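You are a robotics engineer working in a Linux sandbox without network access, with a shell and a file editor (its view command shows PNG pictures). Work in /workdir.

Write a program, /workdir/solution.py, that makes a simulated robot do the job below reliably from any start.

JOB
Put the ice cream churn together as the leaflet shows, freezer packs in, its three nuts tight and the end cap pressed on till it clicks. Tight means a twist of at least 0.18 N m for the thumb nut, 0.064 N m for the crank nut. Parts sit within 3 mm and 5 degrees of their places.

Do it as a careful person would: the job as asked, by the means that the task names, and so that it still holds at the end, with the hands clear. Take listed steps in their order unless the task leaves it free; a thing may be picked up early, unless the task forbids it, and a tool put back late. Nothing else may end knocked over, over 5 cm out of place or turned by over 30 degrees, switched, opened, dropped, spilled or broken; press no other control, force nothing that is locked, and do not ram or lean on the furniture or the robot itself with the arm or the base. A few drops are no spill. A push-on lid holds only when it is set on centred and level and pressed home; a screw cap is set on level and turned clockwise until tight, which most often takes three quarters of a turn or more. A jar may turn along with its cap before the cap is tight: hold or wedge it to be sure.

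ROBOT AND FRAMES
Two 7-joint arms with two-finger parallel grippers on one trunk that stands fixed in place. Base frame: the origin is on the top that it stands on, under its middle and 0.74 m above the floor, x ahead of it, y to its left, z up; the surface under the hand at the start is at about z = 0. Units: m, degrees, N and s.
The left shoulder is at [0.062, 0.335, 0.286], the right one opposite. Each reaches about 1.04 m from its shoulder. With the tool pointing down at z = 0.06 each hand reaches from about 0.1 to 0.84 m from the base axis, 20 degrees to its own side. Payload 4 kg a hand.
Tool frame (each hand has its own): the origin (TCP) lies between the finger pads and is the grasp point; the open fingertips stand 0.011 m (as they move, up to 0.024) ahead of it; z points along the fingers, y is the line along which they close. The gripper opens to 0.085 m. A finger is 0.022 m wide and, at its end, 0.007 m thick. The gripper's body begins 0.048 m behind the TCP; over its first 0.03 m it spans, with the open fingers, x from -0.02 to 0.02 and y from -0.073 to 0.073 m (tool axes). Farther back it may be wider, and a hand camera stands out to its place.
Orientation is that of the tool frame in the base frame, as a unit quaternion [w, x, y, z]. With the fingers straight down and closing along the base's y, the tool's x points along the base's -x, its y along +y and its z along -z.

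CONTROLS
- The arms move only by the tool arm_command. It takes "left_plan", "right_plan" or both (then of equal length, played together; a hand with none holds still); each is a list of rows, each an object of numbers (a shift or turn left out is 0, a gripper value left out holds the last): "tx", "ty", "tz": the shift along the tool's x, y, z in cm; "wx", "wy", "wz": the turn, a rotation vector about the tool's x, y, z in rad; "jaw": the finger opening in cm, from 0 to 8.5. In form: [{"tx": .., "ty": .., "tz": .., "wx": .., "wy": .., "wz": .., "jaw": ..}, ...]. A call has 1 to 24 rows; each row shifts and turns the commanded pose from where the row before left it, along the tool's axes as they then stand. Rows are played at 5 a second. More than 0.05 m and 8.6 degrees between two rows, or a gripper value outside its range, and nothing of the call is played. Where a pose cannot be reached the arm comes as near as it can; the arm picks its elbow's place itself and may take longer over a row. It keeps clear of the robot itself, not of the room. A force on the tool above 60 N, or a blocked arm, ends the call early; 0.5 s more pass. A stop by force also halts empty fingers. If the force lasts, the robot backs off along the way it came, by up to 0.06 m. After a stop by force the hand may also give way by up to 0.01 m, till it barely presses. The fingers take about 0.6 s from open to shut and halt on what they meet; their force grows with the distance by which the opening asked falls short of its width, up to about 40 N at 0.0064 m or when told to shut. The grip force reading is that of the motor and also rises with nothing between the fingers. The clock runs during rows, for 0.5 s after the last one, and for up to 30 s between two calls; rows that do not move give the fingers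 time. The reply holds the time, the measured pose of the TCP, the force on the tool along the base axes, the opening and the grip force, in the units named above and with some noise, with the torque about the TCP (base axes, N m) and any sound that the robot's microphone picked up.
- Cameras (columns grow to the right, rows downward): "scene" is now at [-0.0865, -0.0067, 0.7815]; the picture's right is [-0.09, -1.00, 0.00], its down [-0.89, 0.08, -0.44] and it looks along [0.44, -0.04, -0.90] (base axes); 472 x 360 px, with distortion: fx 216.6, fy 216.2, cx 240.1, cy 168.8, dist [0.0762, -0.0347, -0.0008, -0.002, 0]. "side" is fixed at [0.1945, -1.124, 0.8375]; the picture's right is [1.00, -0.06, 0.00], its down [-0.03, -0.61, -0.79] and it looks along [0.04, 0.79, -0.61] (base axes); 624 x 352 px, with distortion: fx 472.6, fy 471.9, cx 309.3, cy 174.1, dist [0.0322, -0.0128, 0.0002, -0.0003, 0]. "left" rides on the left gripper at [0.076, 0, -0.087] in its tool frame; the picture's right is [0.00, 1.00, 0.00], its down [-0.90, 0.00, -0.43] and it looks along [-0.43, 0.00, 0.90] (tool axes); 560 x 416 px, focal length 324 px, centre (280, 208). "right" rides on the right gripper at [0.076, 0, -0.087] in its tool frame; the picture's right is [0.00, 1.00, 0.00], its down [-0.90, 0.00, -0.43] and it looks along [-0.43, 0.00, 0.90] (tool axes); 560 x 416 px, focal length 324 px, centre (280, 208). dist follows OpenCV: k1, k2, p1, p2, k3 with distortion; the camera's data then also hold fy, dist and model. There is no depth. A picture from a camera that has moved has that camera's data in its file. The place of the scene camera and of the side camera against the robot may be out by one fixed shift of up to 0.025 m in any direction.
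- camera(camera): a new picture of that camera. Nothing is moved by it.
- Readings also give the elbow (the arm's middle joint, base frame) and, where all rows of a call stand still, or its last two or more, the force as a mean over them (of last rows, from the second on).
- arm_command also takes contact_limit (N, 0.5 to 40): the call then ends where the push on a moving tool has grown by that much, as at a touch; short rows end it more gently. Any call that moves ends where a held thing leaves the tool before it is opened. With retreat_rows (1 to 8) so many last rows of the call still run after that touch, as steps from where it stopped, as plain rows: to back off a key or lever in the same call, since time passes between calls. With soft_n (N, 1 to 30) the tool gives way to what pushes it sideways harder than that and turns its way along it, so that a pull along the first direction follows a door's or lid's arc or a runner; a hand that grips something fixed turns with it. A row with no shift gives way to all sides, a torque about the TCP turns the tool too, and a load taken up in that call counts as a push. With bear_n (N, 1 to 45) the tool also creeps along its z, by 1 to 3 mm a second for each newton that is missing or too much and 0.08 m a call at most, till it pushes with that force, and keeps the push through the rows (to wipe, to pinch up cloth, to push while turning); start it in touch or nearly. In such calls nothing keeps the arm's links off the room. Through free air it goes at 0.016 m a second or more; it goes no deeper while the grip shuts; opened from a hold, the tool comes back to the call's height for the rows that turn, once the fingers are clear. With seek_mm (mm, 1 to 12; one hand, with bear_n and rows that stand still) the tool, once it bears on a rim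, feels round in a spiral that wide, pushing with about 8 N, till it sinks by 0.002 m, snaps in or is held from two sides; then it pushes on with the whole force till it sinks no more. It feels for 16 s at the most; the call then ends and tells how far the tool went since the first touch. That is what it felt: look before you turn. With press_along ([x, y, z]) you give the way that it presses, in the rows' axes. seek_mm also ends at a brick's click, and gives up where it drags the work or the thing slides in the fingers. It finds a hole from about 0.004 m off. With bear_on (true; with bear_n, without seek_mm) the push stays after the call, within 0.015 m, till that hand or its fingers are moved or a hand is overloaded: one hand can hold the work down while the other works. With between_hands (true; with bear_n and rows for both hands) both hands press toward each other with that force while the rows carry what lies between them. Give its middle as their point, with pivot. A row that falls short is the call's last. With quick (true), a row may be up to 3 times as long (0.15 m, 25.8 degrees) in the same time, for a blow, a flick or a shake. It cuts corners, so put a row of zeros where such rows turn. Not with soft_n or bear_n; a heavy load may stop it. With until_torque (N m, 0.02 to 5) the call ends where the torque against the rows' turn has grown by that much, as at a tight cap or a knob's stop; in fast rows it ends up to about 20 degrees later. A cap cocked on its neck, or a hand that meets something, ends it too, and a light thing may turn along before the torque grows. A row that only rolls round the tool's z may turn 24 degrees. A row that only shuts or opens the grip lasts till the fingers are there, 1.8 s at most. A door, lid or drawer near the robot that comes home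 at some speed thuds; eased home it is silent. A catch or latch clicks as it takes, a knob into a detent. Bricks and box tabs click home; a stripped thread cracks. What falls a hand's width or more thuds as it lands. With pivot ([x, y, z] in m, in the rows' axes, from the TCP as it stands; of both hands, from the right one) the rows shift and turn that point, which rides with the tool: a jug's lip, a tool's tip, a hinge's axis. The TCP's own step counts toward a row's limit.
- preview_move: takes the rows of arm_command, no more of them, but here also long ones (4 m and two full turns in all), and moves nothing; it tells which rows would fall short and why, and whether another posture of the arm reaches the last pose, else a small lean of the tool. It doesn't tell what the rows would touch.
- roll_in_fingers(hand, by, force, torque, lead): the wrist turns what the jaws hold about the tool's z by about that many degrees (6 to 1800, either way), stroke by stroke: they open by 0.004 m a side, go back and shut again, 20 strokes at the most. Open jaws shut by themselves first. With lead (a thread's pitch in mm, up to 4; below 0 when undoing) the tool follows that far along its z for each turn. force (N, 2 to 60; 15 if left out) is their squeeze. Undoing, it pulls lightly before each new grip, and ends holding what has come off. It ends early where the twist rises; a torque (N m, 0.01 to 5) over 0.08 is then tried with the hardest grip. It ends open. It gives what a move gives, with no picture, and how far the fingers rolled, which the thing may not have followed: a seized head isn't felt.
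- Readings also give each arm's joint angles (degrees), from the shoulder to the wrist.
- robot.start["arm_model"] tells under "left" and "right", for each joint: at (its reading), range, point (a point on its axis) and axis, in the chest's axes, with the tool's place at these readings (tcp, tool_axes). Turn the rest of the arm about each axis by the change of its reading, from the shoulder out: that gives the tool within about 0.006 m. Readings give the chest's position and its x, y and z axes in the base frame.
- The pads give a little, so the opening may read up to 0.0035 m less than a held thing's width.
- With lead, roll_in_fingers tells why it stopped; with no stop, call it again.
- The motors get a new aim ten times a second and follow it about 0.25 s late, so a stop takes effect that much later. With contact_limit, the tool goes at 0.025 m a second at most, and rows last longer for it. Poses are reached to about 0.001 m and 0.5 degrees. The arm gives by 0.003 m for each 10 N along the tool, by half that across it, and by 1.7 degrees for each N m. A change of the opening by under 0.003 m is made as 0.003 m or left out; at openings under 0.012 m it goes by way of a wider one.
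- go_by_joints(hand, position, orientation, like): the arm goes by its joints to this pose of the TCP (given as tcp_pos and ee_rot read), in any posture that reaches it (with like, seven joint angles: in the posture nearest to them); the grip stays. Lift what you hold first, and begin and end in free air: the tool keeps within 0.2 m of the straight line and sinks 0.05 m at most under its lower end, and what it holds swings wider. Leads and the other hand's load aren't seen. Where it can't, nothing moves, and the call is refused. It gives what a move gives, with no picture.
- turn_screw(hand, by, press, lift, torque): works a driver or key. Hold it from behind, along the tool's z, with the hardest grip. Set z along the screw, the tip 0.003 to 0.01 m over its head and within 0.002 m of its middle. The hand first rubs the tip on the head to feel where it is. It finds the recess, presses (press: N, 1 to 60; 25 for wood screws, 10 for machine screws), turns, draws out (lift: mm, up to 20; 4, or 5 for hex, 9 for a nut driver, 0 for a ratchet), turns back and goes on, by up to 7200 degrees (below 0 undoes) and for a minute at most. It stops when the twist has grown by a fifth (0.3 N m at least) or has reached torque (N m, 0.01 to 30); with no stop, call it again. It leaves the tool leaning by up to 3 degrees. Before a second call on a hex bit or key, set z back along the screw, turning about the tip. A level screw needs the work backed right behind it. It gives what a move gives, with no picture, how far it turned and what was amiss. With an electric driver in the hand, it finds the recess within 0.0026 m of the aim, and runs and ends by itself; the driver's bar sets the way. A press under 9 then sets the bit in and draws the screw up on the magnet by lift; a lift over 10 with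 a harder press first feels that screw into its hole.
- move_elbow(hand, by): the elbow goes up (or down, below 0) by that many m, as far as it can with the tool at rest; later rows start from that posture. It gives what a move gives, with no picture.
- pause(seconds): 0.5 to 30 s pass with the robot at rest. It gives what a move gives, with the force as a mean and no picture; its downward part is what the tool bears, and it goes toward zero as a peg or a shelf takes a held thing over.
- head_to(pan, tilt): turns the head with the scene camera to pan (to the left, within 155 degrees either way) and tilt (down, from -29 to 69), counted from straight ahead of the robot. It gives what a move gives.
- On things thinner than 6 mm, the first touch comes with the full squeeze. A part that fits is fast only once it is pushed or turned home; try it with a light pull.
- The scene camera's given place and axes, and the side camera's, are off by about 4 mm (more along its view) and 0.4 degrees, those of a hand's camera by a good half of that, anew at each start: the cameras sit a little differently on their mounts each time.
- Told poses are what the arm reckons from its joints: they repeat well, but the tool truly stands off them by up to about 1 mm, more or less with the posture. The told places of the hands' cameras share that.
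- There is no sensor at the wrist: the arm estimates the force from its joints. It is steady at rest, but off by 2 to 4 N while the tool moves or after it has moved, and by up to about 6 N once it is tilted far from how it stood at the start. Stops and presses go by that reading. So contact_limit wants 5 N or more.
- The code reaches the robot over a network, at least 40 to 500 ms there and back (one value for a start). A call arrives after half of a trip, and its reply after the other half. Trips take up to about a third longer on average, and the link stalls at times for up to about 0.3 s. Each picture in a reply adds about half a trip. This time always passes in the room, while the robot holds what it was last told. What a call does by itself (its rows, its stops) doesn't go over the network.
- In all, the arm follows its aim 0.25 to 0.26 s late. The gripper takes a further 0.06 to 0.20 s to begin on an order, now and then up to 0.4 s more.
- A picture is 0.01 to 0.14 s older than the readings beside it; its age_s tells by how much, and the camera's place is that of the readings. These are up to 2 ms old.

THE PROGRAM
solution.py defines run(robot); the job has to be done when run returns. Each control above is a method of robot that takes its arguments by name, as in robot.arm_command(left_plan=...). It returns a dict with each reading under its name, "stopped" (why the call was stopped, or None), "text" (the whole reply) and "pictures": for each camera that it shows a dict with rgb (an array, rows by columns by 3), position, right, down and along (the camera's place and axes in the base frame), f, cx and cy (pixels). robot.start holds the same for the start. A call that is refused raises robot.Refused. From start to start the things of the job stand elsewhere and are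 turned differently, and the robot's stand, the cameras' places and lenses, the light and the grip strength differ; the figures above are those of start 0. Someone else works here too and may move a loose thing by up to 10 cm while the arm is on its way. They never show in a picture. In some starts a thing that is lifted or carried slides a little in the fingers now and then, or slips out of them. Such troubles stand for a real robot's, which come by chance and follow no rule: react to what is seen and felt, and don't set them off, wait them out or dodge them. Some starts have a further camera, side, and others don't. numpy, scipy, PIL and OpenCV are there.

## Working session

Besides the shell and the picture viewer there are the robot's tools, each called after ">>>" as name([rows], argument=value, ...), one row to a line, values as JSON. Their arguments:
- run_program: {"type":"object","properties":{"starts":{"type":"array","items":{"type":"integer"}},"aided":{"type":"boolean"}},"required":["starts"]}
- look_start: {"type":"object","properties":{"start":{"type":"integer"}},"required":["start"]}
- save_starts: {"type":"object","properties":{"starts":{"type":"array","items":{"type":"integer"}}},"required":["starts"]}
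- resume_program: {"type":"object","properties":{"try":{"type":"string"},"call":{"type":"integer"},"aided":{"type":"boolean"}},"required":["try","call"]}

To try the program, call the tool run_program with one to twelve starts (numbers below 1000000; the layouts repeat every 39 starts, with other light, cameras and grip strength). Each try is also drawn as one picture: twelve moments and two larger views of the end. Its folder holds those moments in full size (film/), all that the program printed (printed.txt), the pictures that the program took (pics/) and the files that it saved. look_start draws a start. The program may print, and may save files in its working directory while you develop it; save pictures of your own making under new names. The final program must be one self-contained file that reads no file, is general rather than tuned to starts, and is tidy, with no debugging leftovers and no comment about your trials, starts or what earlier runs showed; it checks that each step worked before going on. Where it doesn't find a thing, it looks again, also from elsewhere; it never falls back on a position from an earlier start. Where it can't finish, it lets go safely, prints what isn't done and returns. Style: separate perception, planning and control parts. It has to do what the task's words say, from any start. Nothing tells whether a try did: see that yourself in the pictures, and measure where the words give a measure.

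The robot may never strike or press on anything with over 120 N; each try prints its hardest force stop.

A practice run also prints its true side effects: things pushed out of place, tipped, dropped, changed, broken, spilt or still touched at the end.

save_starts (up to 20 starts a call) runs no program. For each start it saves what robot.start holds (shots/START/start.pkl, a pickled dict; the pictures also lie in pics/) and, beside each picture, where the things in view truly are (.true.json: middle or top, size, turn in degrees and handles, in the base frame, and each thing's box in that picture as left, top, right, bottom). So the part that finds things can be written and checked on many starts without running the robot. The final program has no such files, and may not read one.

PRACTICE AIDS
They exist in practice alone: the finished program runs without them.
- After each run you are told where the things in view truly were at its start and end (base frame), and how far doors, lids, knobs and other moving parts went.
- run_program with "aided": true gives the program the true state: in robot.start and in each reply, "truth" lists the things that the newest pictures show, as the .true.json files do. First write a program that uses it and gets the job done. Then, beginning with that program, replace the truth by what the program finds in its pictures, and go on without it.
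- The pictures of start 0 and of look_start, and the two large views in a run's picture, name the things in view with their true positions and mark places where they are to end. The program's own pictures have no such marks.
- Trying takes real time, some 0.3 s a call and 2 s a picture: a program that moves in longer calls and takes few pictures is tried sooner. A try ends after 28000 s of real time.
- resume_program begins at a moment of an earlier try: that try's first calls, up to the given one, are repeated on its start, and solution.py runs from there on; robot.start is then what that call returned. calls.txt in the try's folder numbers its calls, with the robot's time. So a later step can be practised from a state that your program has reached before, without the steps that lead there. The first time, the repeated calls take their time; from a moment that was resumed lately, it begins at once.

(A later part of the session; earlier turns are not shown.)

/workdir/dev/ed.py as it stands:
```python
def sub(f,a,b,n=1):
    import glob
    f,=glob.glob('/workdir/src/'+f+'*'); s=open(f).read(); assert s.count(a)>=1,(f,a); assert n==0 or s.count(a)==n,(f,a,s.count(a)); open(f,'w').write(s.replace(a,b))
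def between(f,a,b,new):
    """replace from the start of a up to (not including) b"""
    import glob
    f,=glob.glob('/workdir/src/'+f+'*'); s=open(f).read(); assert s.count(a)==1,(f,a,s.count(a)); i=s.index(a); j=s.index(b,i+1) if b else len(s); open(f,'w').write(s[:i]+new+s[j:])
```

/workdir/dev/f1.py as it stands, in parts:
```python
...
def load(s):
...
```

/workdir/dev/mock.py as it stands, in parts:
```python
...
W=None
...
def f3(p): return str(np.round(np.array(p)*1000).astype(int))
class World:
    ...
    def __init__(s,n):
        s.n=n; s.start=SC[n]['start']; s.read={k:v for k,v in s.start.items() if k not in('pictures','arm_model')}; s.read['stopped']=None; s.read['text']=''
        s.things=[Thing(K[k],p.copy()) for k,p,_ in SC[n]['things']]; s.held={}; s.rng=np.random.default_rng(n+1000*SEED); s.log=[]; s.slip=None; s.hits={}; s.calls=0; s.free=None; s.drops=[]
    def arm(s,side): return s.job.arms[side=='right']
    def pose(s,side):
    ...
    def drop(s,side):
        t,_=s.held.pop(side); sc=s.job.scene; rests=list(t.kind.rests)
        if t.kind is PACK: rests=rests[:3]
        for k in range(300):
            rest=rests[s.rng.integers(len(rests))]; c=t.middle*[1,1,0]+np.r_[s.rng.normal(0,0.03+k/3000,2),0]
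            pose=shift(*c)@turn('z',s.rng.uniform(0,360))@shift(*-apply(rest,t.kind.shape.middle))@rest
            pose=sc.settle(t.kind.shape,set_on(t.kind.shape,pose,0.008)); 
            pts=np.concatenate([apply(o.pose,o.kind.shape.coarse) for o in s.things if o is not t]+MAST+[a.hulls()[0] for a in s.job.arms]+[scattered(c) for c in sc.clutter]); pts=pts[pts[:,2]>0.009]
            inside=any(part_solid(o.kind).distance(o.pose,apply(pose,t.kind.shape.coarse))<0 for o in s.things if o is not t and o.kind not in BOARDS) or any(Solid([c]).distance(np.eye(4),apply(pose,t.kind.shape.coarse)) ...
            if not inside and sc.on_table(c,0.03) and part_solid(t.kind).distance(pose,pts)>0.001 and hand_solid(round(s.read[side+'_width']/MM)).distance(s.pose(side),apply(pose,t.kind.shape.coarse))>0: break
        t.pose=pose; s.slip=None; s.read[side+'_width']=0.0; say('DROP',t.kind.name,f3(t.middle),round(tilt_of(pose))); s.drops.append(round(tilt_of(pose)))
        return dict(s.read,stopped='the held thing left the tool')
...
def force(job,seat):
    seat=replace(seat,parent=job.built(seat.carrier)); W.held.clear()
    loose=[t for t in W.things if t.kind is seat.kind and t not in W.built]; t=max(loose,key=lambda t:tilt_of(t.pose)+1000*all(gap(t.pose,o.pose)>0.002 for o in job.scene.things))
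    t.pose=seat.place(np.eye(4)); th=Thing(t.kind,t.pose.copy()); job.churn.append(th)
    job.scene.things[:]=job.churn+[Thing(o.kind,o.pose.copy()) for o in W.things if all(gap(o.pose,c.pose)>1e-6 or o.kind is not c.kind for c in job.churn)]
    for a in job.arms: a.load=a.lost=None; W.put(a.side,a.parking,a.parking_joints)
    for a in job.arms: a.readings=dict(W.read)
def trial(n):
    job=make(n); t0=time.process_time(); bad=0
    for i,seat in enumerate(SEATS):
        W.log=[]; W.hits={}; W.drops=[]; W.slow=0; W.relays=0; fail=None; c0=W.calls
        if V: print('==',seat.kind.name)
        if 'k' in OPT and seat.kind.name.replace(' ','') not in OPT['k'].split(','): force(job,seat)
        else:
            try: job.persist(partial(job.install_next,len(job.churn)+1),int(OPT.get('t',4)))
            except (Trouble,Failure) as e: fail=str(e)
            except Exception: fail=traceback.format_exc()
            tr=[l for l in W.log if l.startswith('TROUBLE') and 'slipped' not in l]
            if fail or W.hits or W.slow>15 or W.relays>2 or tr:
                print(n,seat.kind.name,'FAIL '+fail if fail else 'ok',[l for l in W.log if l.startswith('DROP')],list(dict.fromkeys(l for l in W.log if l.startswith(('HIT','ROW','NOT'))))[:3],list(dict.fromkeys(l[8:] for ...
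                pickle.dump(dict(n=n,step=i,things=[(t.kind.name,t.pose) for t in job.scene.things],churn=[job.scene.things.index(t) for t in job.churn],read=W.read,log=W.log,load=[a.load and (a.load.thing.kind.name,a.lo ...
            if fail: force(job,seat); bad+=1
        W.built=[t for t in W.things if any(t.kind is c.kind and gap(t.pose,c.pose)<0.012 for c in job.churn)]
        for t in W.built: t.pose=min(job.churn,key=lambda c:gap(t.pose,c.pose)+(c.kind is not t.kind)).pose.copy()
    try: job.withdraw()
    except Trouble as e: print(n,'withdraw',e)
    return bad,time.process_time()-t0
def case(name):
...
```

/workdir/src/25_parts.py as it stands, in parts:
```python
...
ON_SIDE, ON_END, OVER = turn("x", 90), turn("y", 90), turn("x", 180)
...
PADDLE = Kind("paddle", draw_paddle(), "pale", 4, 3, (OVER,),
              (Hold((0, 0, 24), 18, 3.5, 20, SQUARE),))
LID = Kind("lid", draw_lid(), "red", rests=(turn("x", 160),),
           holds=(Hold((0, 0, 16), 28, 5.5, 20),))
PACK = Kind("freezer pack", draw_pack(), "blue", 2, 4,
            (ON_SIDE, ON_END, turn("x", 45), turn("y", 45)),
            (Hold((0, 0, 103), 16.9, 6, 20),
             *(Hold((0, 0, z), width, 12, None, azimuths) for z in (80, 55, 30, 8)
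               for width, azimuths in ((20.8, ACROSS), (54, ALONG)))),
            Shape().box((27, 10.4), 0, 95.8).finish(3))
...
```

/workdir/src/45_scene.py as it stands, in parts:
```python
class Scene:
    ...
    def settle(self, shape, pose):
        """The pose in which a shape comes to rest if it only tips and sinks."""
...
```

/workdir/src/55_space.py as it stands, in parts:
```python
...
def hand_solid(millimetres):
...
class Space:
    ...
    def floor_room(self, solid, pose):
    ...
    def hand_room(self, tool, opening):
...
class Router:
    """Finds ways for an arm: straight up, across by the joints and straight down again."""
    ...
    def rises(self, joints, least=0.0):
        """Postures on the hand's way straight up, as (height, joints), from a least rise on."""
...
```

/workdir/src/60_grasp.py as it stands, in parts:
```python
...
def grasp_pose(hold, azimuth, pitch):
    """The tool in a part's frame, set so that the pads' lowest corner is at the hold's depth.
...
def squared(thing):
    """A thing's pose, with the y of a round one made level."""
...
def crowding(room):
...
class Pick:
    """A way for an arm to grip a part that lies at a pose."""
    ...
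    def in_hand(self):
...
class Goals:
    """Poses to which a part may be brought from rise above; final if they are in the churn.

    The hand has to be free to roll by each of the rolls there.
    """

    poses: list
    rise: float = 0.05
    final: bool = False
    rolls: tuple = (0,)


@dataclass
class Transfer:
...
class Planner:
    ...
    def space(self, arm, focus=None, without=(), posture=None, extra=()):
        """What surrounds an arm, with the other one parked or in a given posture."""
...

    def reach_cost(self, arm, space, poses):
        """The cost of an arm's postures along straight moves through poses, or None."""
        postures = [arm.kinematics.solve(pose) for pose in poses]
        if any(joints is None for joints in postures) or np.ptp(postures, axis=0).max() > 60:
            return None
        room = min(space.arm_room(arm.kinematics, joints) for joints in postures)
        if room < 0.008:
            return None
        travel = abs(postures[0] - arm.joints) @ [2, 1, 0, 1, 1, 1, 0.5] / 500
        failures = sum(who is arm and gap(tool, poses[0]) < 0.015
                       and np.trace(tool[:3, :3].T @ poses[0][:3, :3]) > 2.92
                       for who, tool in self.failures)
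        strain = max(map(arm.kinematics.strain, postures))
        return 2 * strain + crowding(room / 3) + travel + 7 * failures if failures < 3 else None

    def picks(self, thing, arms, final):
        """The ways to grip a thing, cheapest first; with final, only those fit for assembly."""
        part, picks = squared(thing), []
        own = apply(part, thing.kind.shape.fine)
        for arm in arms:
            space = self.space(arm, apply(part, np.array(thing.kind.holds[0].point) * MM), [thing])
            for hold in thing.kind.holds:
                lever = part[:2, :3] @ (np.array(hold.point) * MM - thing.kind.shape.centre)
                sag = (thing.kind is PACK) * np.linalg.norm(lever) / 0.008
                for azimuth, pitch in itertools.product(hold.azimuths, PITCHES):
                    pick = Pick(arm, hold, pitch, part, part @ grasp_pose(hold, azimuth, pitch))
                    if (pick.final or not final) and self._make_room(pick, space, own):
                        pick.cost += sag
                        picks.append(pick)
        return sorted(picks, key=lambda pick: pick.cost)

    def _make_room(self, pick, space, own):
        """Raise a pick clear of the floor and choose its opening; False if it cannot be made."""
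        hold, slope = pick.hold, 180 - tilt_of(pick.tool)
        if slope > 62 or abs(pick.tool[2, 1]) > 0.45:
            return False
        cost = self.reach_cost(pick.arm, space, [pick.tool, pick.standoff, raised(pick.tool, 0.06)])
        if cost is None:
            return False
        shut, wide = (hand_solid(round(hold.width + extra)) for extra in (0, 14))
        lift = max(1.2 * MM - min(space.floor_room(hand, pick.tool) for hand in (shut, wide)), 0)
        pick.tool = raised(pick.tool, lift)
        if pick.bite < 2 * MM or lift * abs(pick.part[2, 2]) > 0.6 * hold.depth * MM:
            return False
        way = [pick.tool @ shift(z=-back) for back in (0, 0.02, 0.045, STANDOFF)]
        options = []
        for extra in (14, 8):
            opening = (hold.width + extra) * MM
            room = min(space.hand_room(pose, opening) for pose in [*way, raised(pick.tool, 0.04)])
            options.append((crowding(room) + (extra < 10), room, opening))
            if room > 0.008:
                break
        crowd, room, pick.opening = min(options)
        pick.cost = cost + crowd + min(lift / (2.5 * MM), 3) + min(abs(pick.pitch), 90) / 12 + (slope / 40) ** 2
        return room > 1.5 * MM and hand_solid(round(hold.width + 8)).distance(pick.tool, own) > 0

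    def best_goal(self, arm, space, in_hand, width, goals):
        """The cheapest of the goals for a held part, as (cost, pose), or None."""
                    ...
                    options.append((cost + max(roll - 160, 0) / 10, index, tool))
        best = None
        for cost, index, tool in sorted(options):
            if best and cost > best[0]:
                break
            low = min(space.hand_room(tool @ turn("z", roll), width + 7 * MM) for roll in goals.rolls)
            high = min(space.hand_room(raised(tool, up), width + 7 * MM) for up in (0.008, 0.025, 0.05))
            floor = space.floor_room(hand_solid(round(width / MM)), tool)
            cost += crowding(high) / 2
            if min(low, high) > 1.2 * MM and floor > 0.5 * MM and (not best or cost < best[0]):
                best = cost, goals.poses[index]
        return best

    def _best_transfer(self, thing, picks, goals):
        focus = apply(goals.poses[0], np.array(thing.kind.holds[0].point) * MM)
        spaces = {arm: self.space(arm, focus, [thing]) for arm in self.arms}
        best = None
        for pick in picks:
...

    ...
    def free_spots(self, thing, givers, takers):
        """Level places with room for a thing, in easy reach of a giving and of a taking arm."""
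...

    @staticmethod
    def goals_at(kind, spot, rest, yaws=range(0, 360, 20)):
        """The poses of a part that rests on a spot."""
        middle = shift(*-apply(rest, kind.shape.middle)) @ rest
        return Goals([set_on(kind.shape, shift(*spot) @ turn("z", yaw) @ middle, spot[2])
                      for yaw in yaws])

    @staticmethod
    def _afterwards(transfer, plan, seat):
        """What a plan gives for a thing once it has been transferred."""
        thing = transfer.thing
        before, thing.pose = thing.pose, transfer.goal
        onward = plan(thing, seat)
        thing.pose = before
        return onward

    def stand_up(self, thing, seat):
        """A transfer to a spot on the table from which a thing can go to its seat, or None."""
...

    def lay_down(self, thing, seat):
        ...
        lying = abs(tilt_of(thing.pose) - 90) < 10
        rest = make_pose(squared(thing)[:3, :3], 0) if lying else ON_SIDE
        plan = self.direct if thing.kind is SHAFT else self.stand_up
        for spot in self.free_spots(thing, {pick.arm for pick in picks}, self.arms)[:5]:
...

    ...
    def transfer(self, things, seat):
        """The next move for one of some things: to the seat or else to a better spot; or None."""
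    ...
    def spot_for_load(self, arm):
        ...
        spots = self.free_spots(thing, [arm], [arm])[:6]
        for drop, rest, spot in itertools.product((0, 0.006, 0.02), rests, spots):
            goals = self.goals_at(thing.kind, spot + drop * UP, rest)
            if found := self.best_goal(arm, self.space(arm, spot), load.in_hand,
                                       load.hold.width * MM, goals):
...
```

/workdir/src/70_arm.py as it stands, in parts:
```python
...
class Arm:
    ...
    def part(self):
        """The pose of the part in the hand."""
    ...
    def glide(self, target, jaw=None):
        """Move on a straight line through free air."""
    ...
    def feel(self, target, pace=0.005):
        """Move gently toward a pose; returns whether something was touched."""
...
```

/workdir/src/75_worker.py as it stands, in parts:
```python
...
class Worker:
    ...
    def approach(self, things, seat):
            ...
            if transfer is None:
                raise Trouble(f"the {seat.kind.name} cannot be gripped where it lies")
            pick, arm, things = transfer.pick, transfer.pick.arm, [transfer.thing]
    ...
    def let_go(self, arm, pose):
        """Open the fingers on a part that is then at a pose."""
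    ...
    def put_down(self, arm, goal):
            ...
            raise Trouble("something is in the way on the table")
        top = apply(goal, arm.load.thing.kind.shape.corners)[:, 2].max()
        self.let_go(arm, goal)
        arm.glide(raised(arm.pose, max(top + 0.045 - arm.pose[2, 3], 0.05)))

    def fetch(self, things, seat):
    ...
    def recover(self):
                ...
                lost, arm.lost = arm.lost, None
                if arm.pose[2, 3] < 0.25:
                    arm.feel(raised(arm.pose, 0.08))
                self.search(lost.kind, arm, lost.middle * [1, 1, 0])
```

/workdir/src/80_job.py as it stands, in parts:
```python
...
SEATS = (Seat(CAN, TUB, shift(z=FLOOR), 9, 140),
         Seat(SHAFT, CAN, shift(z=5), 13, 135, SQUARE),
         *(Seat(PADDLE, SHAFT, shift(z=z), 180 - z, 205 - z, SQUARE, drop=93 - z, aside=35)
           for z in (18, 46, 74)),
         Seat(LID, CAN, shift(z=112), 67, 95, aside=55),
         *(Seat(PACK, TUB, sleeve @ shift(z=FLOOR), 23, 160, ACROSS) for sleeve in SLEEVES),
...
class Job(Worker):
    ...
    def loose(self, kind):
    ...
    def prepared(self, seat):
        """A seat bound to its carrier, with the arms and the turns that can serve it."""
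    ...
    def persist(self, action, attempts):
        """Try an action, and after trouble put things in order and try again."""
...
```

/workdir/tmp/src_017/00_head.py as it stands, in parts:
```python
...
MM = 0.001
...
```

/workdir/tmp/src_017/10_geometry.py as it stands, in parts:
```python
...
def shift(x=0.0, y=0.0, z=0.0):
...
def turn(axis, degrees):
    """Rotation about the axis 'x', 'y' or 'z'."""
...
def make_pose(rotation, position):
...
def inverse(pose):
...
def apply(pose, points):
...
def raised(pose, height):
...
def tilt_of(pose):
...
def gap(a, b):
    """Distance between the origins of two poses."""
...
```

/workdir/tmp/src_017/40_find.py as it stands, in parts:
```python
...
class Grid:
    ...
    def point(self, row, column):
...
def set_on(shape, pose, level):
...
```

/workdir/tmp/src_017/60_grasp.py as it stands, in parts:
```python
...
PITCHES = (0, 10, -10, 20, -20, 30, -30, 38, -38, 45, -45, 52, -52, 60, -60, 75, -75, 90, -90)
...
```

```bash
cd /workdir; sleep 500; sort -n -s -k1,1 tmp/ma.txt tmp/mb.txt | cut -c1-190 | grep -c FAIL;  sort -n -s -k1,1 tmp/ma.txt tmp/mb.txt | sed -E "s/cannot be gripped where it lies/NOGRIP/; s/'DROP [a-z ]+/'/" | awk '{k=$2" "$3; print}' | grep -v -E "(paddle|lid) FAIL the [a-z]+ NOGRIP.* 1[5-8][0-9]'" | cut -c1-200 | head -70
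```

```text
117
0 paddle FAIL the paddle NOGRIP [] [] [] relays 0 slow 1
0 freezer pack ok ['[428 252  34] 90'] ['ROW OUT OF RANGE [538 416 154]'] [] relays 1 slow 4
0 freezer pack ok ['[457  57  10] 90'] [] [] relays 3 slow 6
0 thumb nut FAIL the thumb nut NOGRIP ['[207 348  15] 180'] [] [] relays 1 slow 5
fails 62 of 20 runs; cpu [140, 100, 191, 96, 103, 100, 93, 106, 86, 104, 100, 125, 92, 128, 127, 117, 141, 124, 99, 146]
fails 55 of 18 runs; cpu [116, 100, 110, 103, 95, 133, 114, 110, 128, 108, 108, 87, 94, 90, 120, 146, 97, 135]
1 paddle FAIL the paddle NOGRIP [] [] [] relays 0 slow 1
1 freezer pack ok ['[237 230  55] 0'] ['ROW OUT OF RANGE [279 301 231]'] [] relays 0 slow 3
1 bridge FAIL the bridge NOGRIP ['[360 -82  12] 0'] [] [] relays 0 slow 0
1 end cap FAIL the end cap NOGRIP ['[ 429 -355    7] 180'] [] [] relays 1 slow 11
2 paddle FAIL the paddle NOGRIP [] [] [] relays 0 slow 0
2 thumb nut FAIL the thumb nut NOGRIP [] [] [] relays 0 slow 3
3 paddle FAIL the paddle NOGRIP [] [] [] relays 0 slow 1
3 thumb nut FAIL the thumb nut NOGRIP [] [] [] relays 0 slow 5
4 paddle FAIL the paddle NOGRIP [] [] [] relays 0 slow 0
4 freezer pack ok ['[422  32  13] 93'] [] [] relays 3 slow 22
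4 freezer pack FAIL the freezer pack NOGRIP ['[211  51  13] 88'] [] [] relays 1 slow 15
4 thumb nut ok ['[296 355  21] 90'] ['ROW OUT OF RANGE [274 335 148]', 'ROW OUT OF RANGE [274 335 153]', 'ROW OUT OF RANGE [274 335 157]'] [] relays 0 slow 0
4 bushing ok ['[ 217 -413   20] 59'] ['ROW OUT OF RANGE [ 222 -405  113]', 'ROW OUT OF RANGE [ 222 -405  118]', 'ROW OUT OF RANGE [ 222 -405  123]'] [] relays 0 slow 0
4 crank nut FAIL the crank nut NOGRIP ['[ 245 -380   17] 180'] [] [] relays 1 slow 3
4 end cap FAIL the end cap NOGRIP ['[ 151 -202    7] 180'] [] [] relays 1 slow 4
5 shaft FAIL the shaft NOGRIP ['[441 303  12] 89'] [] [] relays 0 slow 1
5 freezer pack FAIL the freezer pack NOGRIP ['[140 284  10] 90'] [] [] relays 1 slow 3
5 crank nut FAIL the crank nut NOGRIP ['[ 236 -289    9] 180'] [] [] relays 1 slow 3
5 end cap FAIL the end cap NOGRIP ['[ 374 -252   15] 180'] [] [] relays 1 slow 10
6 paddle FAIL the paddle NOGRIP [] [] [] relays 0 slow 0
7 bridge FAIL the bridge NOGRIP ['[355 -98  12] 0'] [] [] relays 0 slow 0
8 bridge FAIL the bridge NOGRIP ['[ 276 -154   10] 8'] [] [] relays 0 slow 2
8 thumb nut FAIL the thumb nut NOGRIP ['[297 361  15] 180'] [] [] relays 1 slow 3
8 bushing FAIL the bushing NOGRIP ['[ 203 -413   17] 180'] [] [] relays 0 slow 3
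9 paddle FAIL the paddle NOGRIP [] [] [] relays 0 slow 0
9 thumb nut ok ['[243 294  15] 0'] ['ROW OUT OF RANGE [225 350 145]'] [] relays 0 slow 0
10 paddle FAIL the paddle NOGRIP [] [] [] relays 0 slow 0
10 bridge FAIL the bridge NOGRIP ['[ 369 -309   12] 0'] [] [] relays 0 slow 0
10 thumb nut FAIL the thumb nut NOGRIP [] [] [] relays 0 slow 6
11 paddle FAIL the paddle NOGRIP [] [] [] relays 0 slow 0
11 end cap FAIL the end cap NOGRIP ['[ 260 -183   15] 180'] [] [] relays 0 slow 8
12 paddle FAIL the paddle NOGRIP [] [] [] relays 0 slow 1
12 crank nut FAIL the crank nut NOGRIP ['[ 372 -292    9] 180'] [] [] relays 0 slow 4
13 shaft FAIL the shaft NOGRIP ['[422 108  13] 94'] [] [] relays 0 slow 2
13 freezer pack ok ['[440  59  30] 95'] [] [] relays 3 slow 6
13 thumb nut FAIL the thumb nut NOGRIP [] [] [] relays 0 slow 5
13 bushing ok ['[ 214 -369   17] 0'] ['ROW OUT OF RANGE [ 212 -401  115]', 'ROW OUT OF RANGE [ 212 -401  120]', 'ROW OUT OF RANGE [ 212 -401  124]'] [] relays 0 slow 0
13 crank nut ok ['[ 471 -508    9] 0'] ['ROW OUT OF RANGE [ 462 -470  133]', 'ROW OUT OF RANGE [ 462 -470  138]', 'ROW OUT OF RANGE [ 462 -470  143]'] [] relays 2 slow 2
14 paddle FAIL the paddle NOGRIP [] [] [] relays 0 slow 0
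14 crank nut ok ['[ 455 -304   21] 90'] ['ROW OUT OF RANGE [ 425 -321  123]', 'ROW OUT OF RANGE [ 425 -321  128]', 'ROW OUT OF RANGE [ 425 -321  132]'] [] relays 2 slow 1
15 paddle FAIL the paddle NOGRIP [] [] [] relays 0 slow 0
15 thumb nut ok ['[ 99 396  13] 90'] [] [] relays 3 slow 1
15 end cap ok ['[ 391 -242   15] 0'] ['ROW OUT OF RANGE [ 370 -292  127]', 'ROW OUT OF RANGE [ 370 -292  132]', 'ROW OUT OF RANGE [ 370 -292  137]'] [] relays 0 slow 0
16 paddle FAIL the paddle NOGRIP [] [] [] relays 0 slow 0
17 paddle FAIL the paddle NOGRIP [] [] [] relays 0 slow 1
17 freezer pack ok ['[444 161  10] 90'] [] [] relays 3 slow 7
17 bushing FAIL the bushing NOGRIP ['[ 380 -429    9] 180'] [] [] relays 0 slow 4
17 crank nut ok ['[ 236 -388   13] 90'] [] [] relays 3 slow 1
18 paddle FAIL the paddle NOGRIP [] [] [] relays 0 slow 0
18 thumb nut FAIL the thumb nut NOGRIP [] [] [] relays 0 slow 4
19 end cap FAIL the end cap NOGRIP ['[ 368 -106   15] 180'] [] [] relays 0 slow 9
20 paddle ok ['[ 172 -307   18] 9'] ['ROW OUT OF RANGE [ 239 -311  227]', 'ROW OUT OF RANGE [ 239 -311  231]', 'ROW OUT OF RANGE [ 239 -311  236]'] [] relays 0 slow 0
20 bushing FAIL the bushing NOGRIP ['[ 210 -396   17] 180'] [] [] relays 0 slow 3
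21 paddle FAIL the paddle NOGRIP [] [] [] relays 0 slow 0
21 freezer pack ok ['[131  48  27] 90'] [] [] relays 3 slow 4
21 bushing ok ['[ 243 -324   20] 59'] ['ROW OUT OF RANGE [ 281 -330  124]', 'ROW OUT OF RANGE [ 281 -330  128]', 'ROW OUT OF RANGE [ 281 -330  133]'] [] relays 0 slow 1
22 paddle FAIL the paddle NOGRIP [] [] [] relays 0 slow 0
22 thumb nut ok ['[290 386  11] 158'] ['ROW OUT OF RANGE [268 396  91]', 'ROW OUT OF RANGE [268 396  96]', 'ROW OUT OF RANGE [268 396 101]'] [] relays 2 slow 2
22 thumb nut FAIL the thumb nut NOGRIP [] [] [] relays 0 slow 2
22 end cap FAIL the end cap NOGRIP ['[ 417 -335   15] 180'] [] [] relays 0 slow 7
23 paddle FAIL the paddle NOGRIP [] [] [] relays 0 slow 0
23 freezer pack ok ['[308 271  18] 90'] ['ROW OUT OF RANGE [315 266 269]', 'ROW OUT OF RANGE [315 266 274]', 'ROW OUT OF RANGE [315 266 279]'] [] relays 0 slow 2
23 freezer pack ok ['[266 277  63] 0'] ['HIT row right freezer pack -3'] [] relays 1 slow 2
24 paddle FAIL the paddle NOGRIP [] [] [] relays 0 slow 1
```

```bash
cd /workdir/dev; export OMP_NUM_THREADS=1 OPENBLAS_NUM_THREADS=1; cat > t6.py <<'E'
from mock import *
for nm in ('1_1_17','1_8_13','1_12_16','1_17_13'):
    job=case(nm); seat=job.prepared(SEATS[job.step]); t=max(job.loose(seat.kind),key=lambda t:tilt_of(t.pose)); pl=job.planner
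    pk=pl.picks(t,job.arms,False); print(nm,t.kind.name,f3(t.middle),round(tilt_of(t.pose)),len(pk),sorted({(t.kind.holds.index(p.hold),p.pitch) for p in pk}))
    spot=pl.free_spots(t,{p.arm for p in pk},job.arms)[0]
    for p in pk:
        if abs(p.pitch)<140 and abs((p.in_hand[:3,0])[1])>0.99:
            g=pl.goals_at(t.kind,spot,ON_SIDE,(0,)).poses[0]; tool=g@inverse(p.in_hand); sp=pl.space(p.arm,spot,[t])
            print('  ',p.arm.side,t.kind.holds.index(p.hold),p.pitch,'slope at goal',round(180-tilt_of(tool)),'floor',round(sp.floor_room(hand_solid(round(p.hold.width)),tool)*1000,1),round(p.cost,1))
E
python t6.py | head -60
```

```text
1_1_17 end cap [ 429 -355    7] 180 404 [(0, -165), (0, -150), (0, -142), (0, -135), (0, -128), (0, -120), (0, 135), (0, 142), (0, 150), (0, 165), (0, 180), (1, -165), (1, -150), (1, -142), (1, -135), (1, -128), (1, -120), (1, 135), (1, 142), (1, 150), (1, 165), (1, 180)]
   right 0 135 slope at goal 135 floor -301.3 9.1
   right 0 135 slope at goal 45 floor -5.2 9.2
   left 0 135 slope at goal 45 floor -5.2 9.7
   left 0 -135 slope at goal 45 floor -5.3 9.8
   left 0 -128 slope at goal 38 floor -4.7 10.2
   left 0 -120 slope at goal 30 floor -3.8 10.8
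   right 0 -135 slope at goal 135 floor -301.3 10.9
   right 0 -135 slope at goal 45 floor -5.3 11.2
   right 0 -128 slope at goal 142 floor -327.2 11.5
   right 1 135 slope at goal 135 floor -301.3 12.1
   right 1 135 slope at goal 45 floor -5.2 12.2
   right 0 -120 slope at goal 150 floor -350.7 12.3
   left 1 135 slope at goal 45 floor -5.2 12.7
   left 1 -135 slope at goal 45 floor -5.3 12.8
   left 1 -128 slope at goal 38 floor -4.7 13.2
   right 1 -135 slope at goal 135 floor -301.3 13.9
   left 1 -120 slope at goal 30 floor -3.8 14.2
   right 1 -135 slope at goal 45 floor -5.3 14.4
   right 1 -128 slope at goal 142 floor -327.2 14.6
   right 1 -120 slope at goal 150 floor -350.7 15.3
1_8_13 bushing [ 203 -413   17] 180 73 [(0, -165), (0, -150), (0, -142), (0, -135), (0, -128), (0, -120), (0, 128), (0, 135), (0, 142), (0, 150), (0, 165)]
   right 0 135 slope at goal 45 floor -0.1 10.0
   right 0 128 slope at goal 38 floor 0.5 10.5
   left 0 135 slope at goal 135 floor -295.8 12.1
   left 0 -135 slope at goal 135 floor -295.8 12.1
   right 0 135 slope at goal 135 floor -295.8 13.4
   left 0 -120 slope at goal 150 floor -345.1 17.8
1_12_16 crank nut [ 372 -292    9] 180 160 [(0, -165), (0, -150), (0, -142), (0, -135), (0, -128), (0, -120), (0, 135), (0, 142), (0, 150), (0, 165), (0, 180)]
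   right 0 135 slope at goal 45 floor -1.4 9.1
   right 0 135 slope at goal 135 floor -297.3 9.3
   left 0 -135 slope at goal 135 floor -297.3 9.6
   left 0 -128 slope at goal 142 floor -323.1 10.1
   left 0 -120 slope at goal 150 floor -346.7 13.0
1_17_13 bushing [ 380 -429    9] 180 129 [(0, -165), (0, -150), (0, -142), (0, -135), (0, -128), (0, 135), (0, 142), (0, 150), (0, 165), (0, 180)]
   right 0 135 slope at goal 45 floor -0.1 9.4
   right 0 -135 slope at goal 45 floor -0.5 11.5
   right 0 -128 slope at goal 38 floor 0.5 12.0
```

```bash
cd /workdir/dev; export OMP_NUM_THREADS=1 OPENBLAS_NUM_THREADS=1; python - <<'E'
from ed import *
sub('60','''        if pick.bite < 2 * MM or lift * abs(pick.part[2, 2]) > 0.6 * hold.depth * MM:
''','''        if pick.bite < 2 * MM:
''')
sub('60','''                for azimuth, pitch in itertools.product(hold.azimuths, PITCHES):
                    pick = Pick(arm, hold, pitch, part, part @ grasp_pose(hold, azimuth, pitch))
''','''                is_round = not (thing.kind.turns or any(hold.point[:2]))
                for azimuth, pitch in itertools.product(hold.azimuths, PITCHES):
                    spin = (azimuth - 90) * is_round
                    spun = part @ turn("z", spin)
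                    pick = Pick(arm, hold, pitch, spun, spun @ grasp_pose(hold, azimuth - spin, pitch))
''')
sub('60','''    The hand has to be free to roll by each of the rolls there.
    """
''','''    The hand has to be free to roll by each of the rolls there. Where the fingers would meet the
    table first, the part may be let fall by up to fall.
    """
''')
sub('60','''    rolls: tuple = (0,)

''','''    rolls: tuple = (0,)
    fall: float = 0.0

''')
between('60','''        best = None
        for cost, index, tool in sorted(options):''','    def _best_transfer','''        best = None
        for cost, index, tool in sorted(options):
            if best and cost > best[0]:
                break
            fall = max(0.5 * MM - space.floor_room(hand_solid(round(width / MM)), tool), 0)
            if fall > goals.fall:
                continue
            tool = raised(tool, fall)
            low = min(space.hand_room(tool @ turn("z", roll), width + 7 * MM) for roll in goals.rolls)
            high = min(space.hand_room(raised(tool, up), width + 7 * MM) for up in (0.008, 0.025, 0.05))
            cost += crowding(high) / 2 + fall / MM
            if min(low, high) > 1.2 * MM and (not best or cost < best[0]):
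                best = cost, raised(goals.poses[index], fall)
        return best

''')
between('60','''    @staticmethod
    def goals_at(''','    def stand_up(','''    @staticmethod
    def goals_at(kind, spot, rest, yaws=range(0, 360, 20), fall=6 * MM):
        """The poses of a part that rests on a spot; a round one may lie either side up."""
        rests = [rest] + [rest @ turn("z", 180)] * (not kind.turns and tilt_of(rest) > 1)
        poses = [shift(*spot) @ turn("z", yaw) @ shift(*-apply(rest, kind.shape.middle)) @ rest
                 for rest in rests for yaw in yaws]
        return Goals([set_on(kind.shape, pose, spot[2]) for pose in poses], fall=fall)

    def _afterwards(self, transfer, plan, seat):
        """What a plan gives for a thing once it has been transferred."""
        thing = transfer.thing
        before, thing.pose = thing.pose, self.scene.settle(thing.kind.shape, transfer.goal)
        onward = plan(thing, seat)
        thing.pose = before
        return onward

''')
sub('60','''        rest = make_pose(squared(thing)[:3, :3], 0) if lying else ON_SIDE
''','''        rest = make_pose(squared(thing)[:3, :3], 0) if lying else ON_END
''')
between('60','''        for drop, rest, spot in itertools.product((0, 0.006''','''            if found :=''','''        for fall, rest, spot in itertools.product((2 * MM, 7 * MM, 20 * MM), rests, spots):
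            goals = self.goals_at(thing.kind, spot, rest, fall=fall)
''')
sub('60','''    def reach_cost(''','''    def headroom(self, arm, height):
        """How far an arm can go straight up toward a height over where it is."""
        router = Router(self.space(arm), arm.kinematics, arm.opening, None)
        column = router.rises(arm.joints)
        return min(column[-1][0] - column[0][0], height)

    def reach_cost(''')
sub('75','''        top = apply(goal, arm.load.thing.kind.shape.corners)[:, 2].max()
        self.let_go(arm, goal)
''','''        shape = arm.load.thing.kind.shape
        top = apply(goal, shape.corners)[:, 2].max()
        self.let_go(arm, self.scene.settle(shape, goal))
''')
sub('75','''                if arm.pose[2, 3] < 0.25:
                    arm.feel(raised(arm.pose, 0.08))
''','''                arm.feel(raised(arm.pose, self.planner.headroom(arm, 0.08)))
''')
sub('75','''        arm.glide(raised(arm.pose, max(top + 0.045 - arm.pose[2, 3], 0.05)))
''','''        rise = self.planner.headroom(arm, top + 0.045 - arm.pose[2, 3])
        arm.glide(raised(arm.pose, max(rise, 0.05)))
''')
E
python - <<'E'
import re
s=open('mock.py').read()
s=s.replace("t=max(loose,key=lambda t:tilt_of(t.pose)+1000*all(gap(t.pose,o.pose)>0.002 for o in job.scene.things))","t=W.dropped if W.dropped in loose else max(loose,key=lambda t:tilt_of(t.pose))")
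s=s.replace("t.pose=pose; s.slip=None;","t.pose=pose; s.slip=None; s.dropped=t;").replace("s.drops=[]\n","s.drops=[]; s.dropped=None\n",1)
s=s.replace("if t.kind is PACK: rests=rests[:3]","if t.kind is PACK: rests=rests[:3]\n        if t.kind in(PADDLE,LID): rests=rests[:1]")
s=s.replace("W.drops=[]; W.slow=0","W.drops=[]; W.dropped=None; W.slow=0")
open('mock.py','w').write(s)
E
cat > t7.py <<'E'
# retry stored failures: t7.py pattern..
import sys; pats=sys.argv[1:]; sys.argv=sys.argv[:1]
from mock import *
import mock
for f in sorted(set(f for p in pats for f in glob.glob(f'/workdir/tmp/mock/{p}.pkl'))):
    nm=f.split('/')[-1][:-4]; job=case(nm); W=mock.W; seat=SEATS[job.step]
    if len(job.churn)>job.step+1: continue
    t=max(job.loose(seat.kind),key=lambda t:tilt_of(t.pose),default=None)
    if t is None: print(nm,'none'); continue
    if (seat.kind in(PADDLE,LID)) and tilt_of(t.pose)>100: continue
    d=f'{nm} {seat.kind.name} {f3(t.middle)} {tilt_of(t.pose):.0f}'; t0=time.time()
    try: job.persist(partial(job.install_next,len(job.churn)+1),3); r='ok'
    except (Trouble,Failure) as e: r='FAIL '+str(e)[-25:]
    if r!='ok' or W.hits or W.slow>15 or W.relays>2: print(d,r,W.hits or '',f'relays {W.relays} slow {W.slow:.0f} {time.time()-t0:.0f}s',flush=True)
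E
rm ../tmp/mock/0_*; (python t7.py '1_*[02468]_*' > ../tmp/ma.txt 2>&1 & python t7.py '1_*[13579]_*' > ../tmp/mb.txt 2>&1; wait); sort -k2,3 ../tmp/ma.txt ../tmp/mb.txt
```

```text
                                                               ~^^^^^^^^^^^^^^^^^
                                                               ~^^^^^^^^^^^^^^^^^
                                                 ~~~~~~~~~~~~~^
                                                 ~~~~~~~~~~~~~^
                              ~~~^^^^^^^^^^^^^^^^^^
                              ~~~^^^^^^^^^^^^^^^^^^
                     ~~~~~~~~~~~~~~~~~~~~~~~~^~~~~~~~~~~~~~~~~~~~~~~~~~~~~~~~~~~~~~~~
                     ~~~~~~~~~~~~~~~~~~~~~~~~^~~~~~~~~~~~~~~~~~~~~~~~~~~~~~~~~~~~~~~~
                ~~~~~~~~~~^^^^^^^^^^^^^^^^^^^^^^^^^^^^^
                ~~~~~~~~~~^^^^^^^^^^^^^^^^^^^^^^^^^^^^^
                ~~~~~~~~~~~~~^^^^^^^^^^^^^
                ~~~~~~~~~~~~~^^^^^^^^^^^^^
         ~~~~~~~~~~~^^^^^^^^^^^^^^^^^^^^^^^^^^^^^^^^^^^^^^^^^^^^^^
         ~~~~~~~~~~~^^^^^^^^^^^^^^^^^^^^^^^^^^^^^^^^^^^^^^^^^^^^^^
        ^^^^^^^^^^^^^^^^^^^^^^^^^^^^^^^^^^^^^^^^^^^^^^^^^^
        ^^^^^^^^^^^^^^^^^^^^^^^^^^^^^^^^^^^^^^^^^^^^^^^^^^
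       ~~~~~~~~^^^^^^^^^^^^^^^^^^^^^^^^^^^^^^^^^^^^^^^^^^^^^^^^
       ~~~~~~~~^^^^^^^^^^^^^^^^^^^^^^^^^^^^^^^^^^^^^^^^^^^^^^^^
    ~~~~~~~~~~~~^^^^^^^^^^^^^^^^^^^^^^^^^^^^^^^^^^^^^^^^^^^
    ~~~~~~~~~~~~^^^^^^^^^^^^^^^^^^^^^^^^^^^^^^^^^^^^^^^^^^^
  File "/workdir/dev/mock.py", line 116, in _
  File "/workdir/dev/mock.py", line 116, in _
  File "/workdir/dev/mock.py", line 81, in <lambda>
  File "/workdir/dev/mock.py", line 81, in <lambda>
  File "/workdir/dev/t7.py", line 12, in <module>
  File "/workdir/dev/t7.py", line 12, in <module>
  File "/workdir/src/60_grasp.py", line 319, in goals_at
  File "/workdir/src/60_grasp.py", line 319, in goals_at
  File "/workdir/src/60_grasp.py", line 356, in lay_down
  File "/workdir/src/60_grasp.py", line 356, in lay_down
  File "/workdir/src/60_grasp.py", line 368, in <genexpr>
  File "/workdir/src/60_grasp.py", line 368, in <genexpr>
  File "/workdir/src/60_grasp.py", line 368, in _choose
  File "/workdir/src/60_grasp.py", line 368, in _choose
  File "/workdir/src/60_grasp.py", line 388, in transfer
  File "/workdir/src/60_grasp.py", line 388, in transfer
  File "/workdir/src/60_grasp.py", line 40, in cheapest
  File "/workdir/src/60_grasp.py", line 40, in cheapest
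  File "/workdir/src/75_worker.py", line 154, in approach
  File "/workdir/src/75_worker.py", line 154, in approach
  File "/workdir/src/75_worker.py", line 237, in fetch
  File "/workdir/src/75_worker.py", line 237, in fetch
  File "/workdir/src/80_job.py", line 274, in install
  File "/workdir/src/80_job.py", line 274, in install
  File "/workdir/src/80_job.py", line 307, in persist
  File "/workdir/src/80_job.py", line 307, in persist
  File "/workdir/src/80_job.py", line 321, in install_next
  File "/workdir/src/80_job.py", line 321, in install_next
Traceback (most recent call last):
Traceback (most recent call last):
TypeError: can't multiply sequence by non-int of type 'numpy.bool'
TypeError: can't multiply sequence by non-int of type 'numpy.bool'
    or cheapest(self.lay_down(thing, seat) for thing in things))
    or cheapest(self.lay_down(thing, seat) for thing in things))
    or cheapest(self.lay_down(thing, seat) for thing in things))
    or cheapest(self.lay_down(thing, seat) for thing in things))
    arm, goal = self.fetch(self.loose(seat.kind), seat)
    arm, goal = self.fetch(self.loose(seat.kind), seat)
    try: job.persist(partial(job.install_next,len(job.churn)+1),3); r='ok'
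    try: job.persist(partial(job.install_next,len(job.churn)+1),3); r='ok'
    return min(filter(None, options), key=lambda option: option.cost, default=None)
    return min(filter(None, options), key=lambda option: option.cost, default=None)
    old=getattr(cls,name); setattr(cls,name,lambda self,*a,**k:f(old,self,*a,**k))
    old=getattr(cls,name); setattr(cls,name,lambda self,*a,**k:f(old,self,*a,**k))
        thing.kind, spot, rest, (yaw, yaw + 20, yaw + 40))) for yaw in range(0, 360, 60)]
        thing.kind, spot, rest, (yaw, yaw + 20, yaw + 40))) for yaw in range(0, 360, 60)]
    t0=time.process_time(); t=old(self,things,seat); dt=time.process_time()-t0; W.slow=max(W.slow,dt)
    t0=time.process_time(); t=old(self,things,seat); dt=time.process_time()-t0; W.slow=max(W.slow,dt)
```

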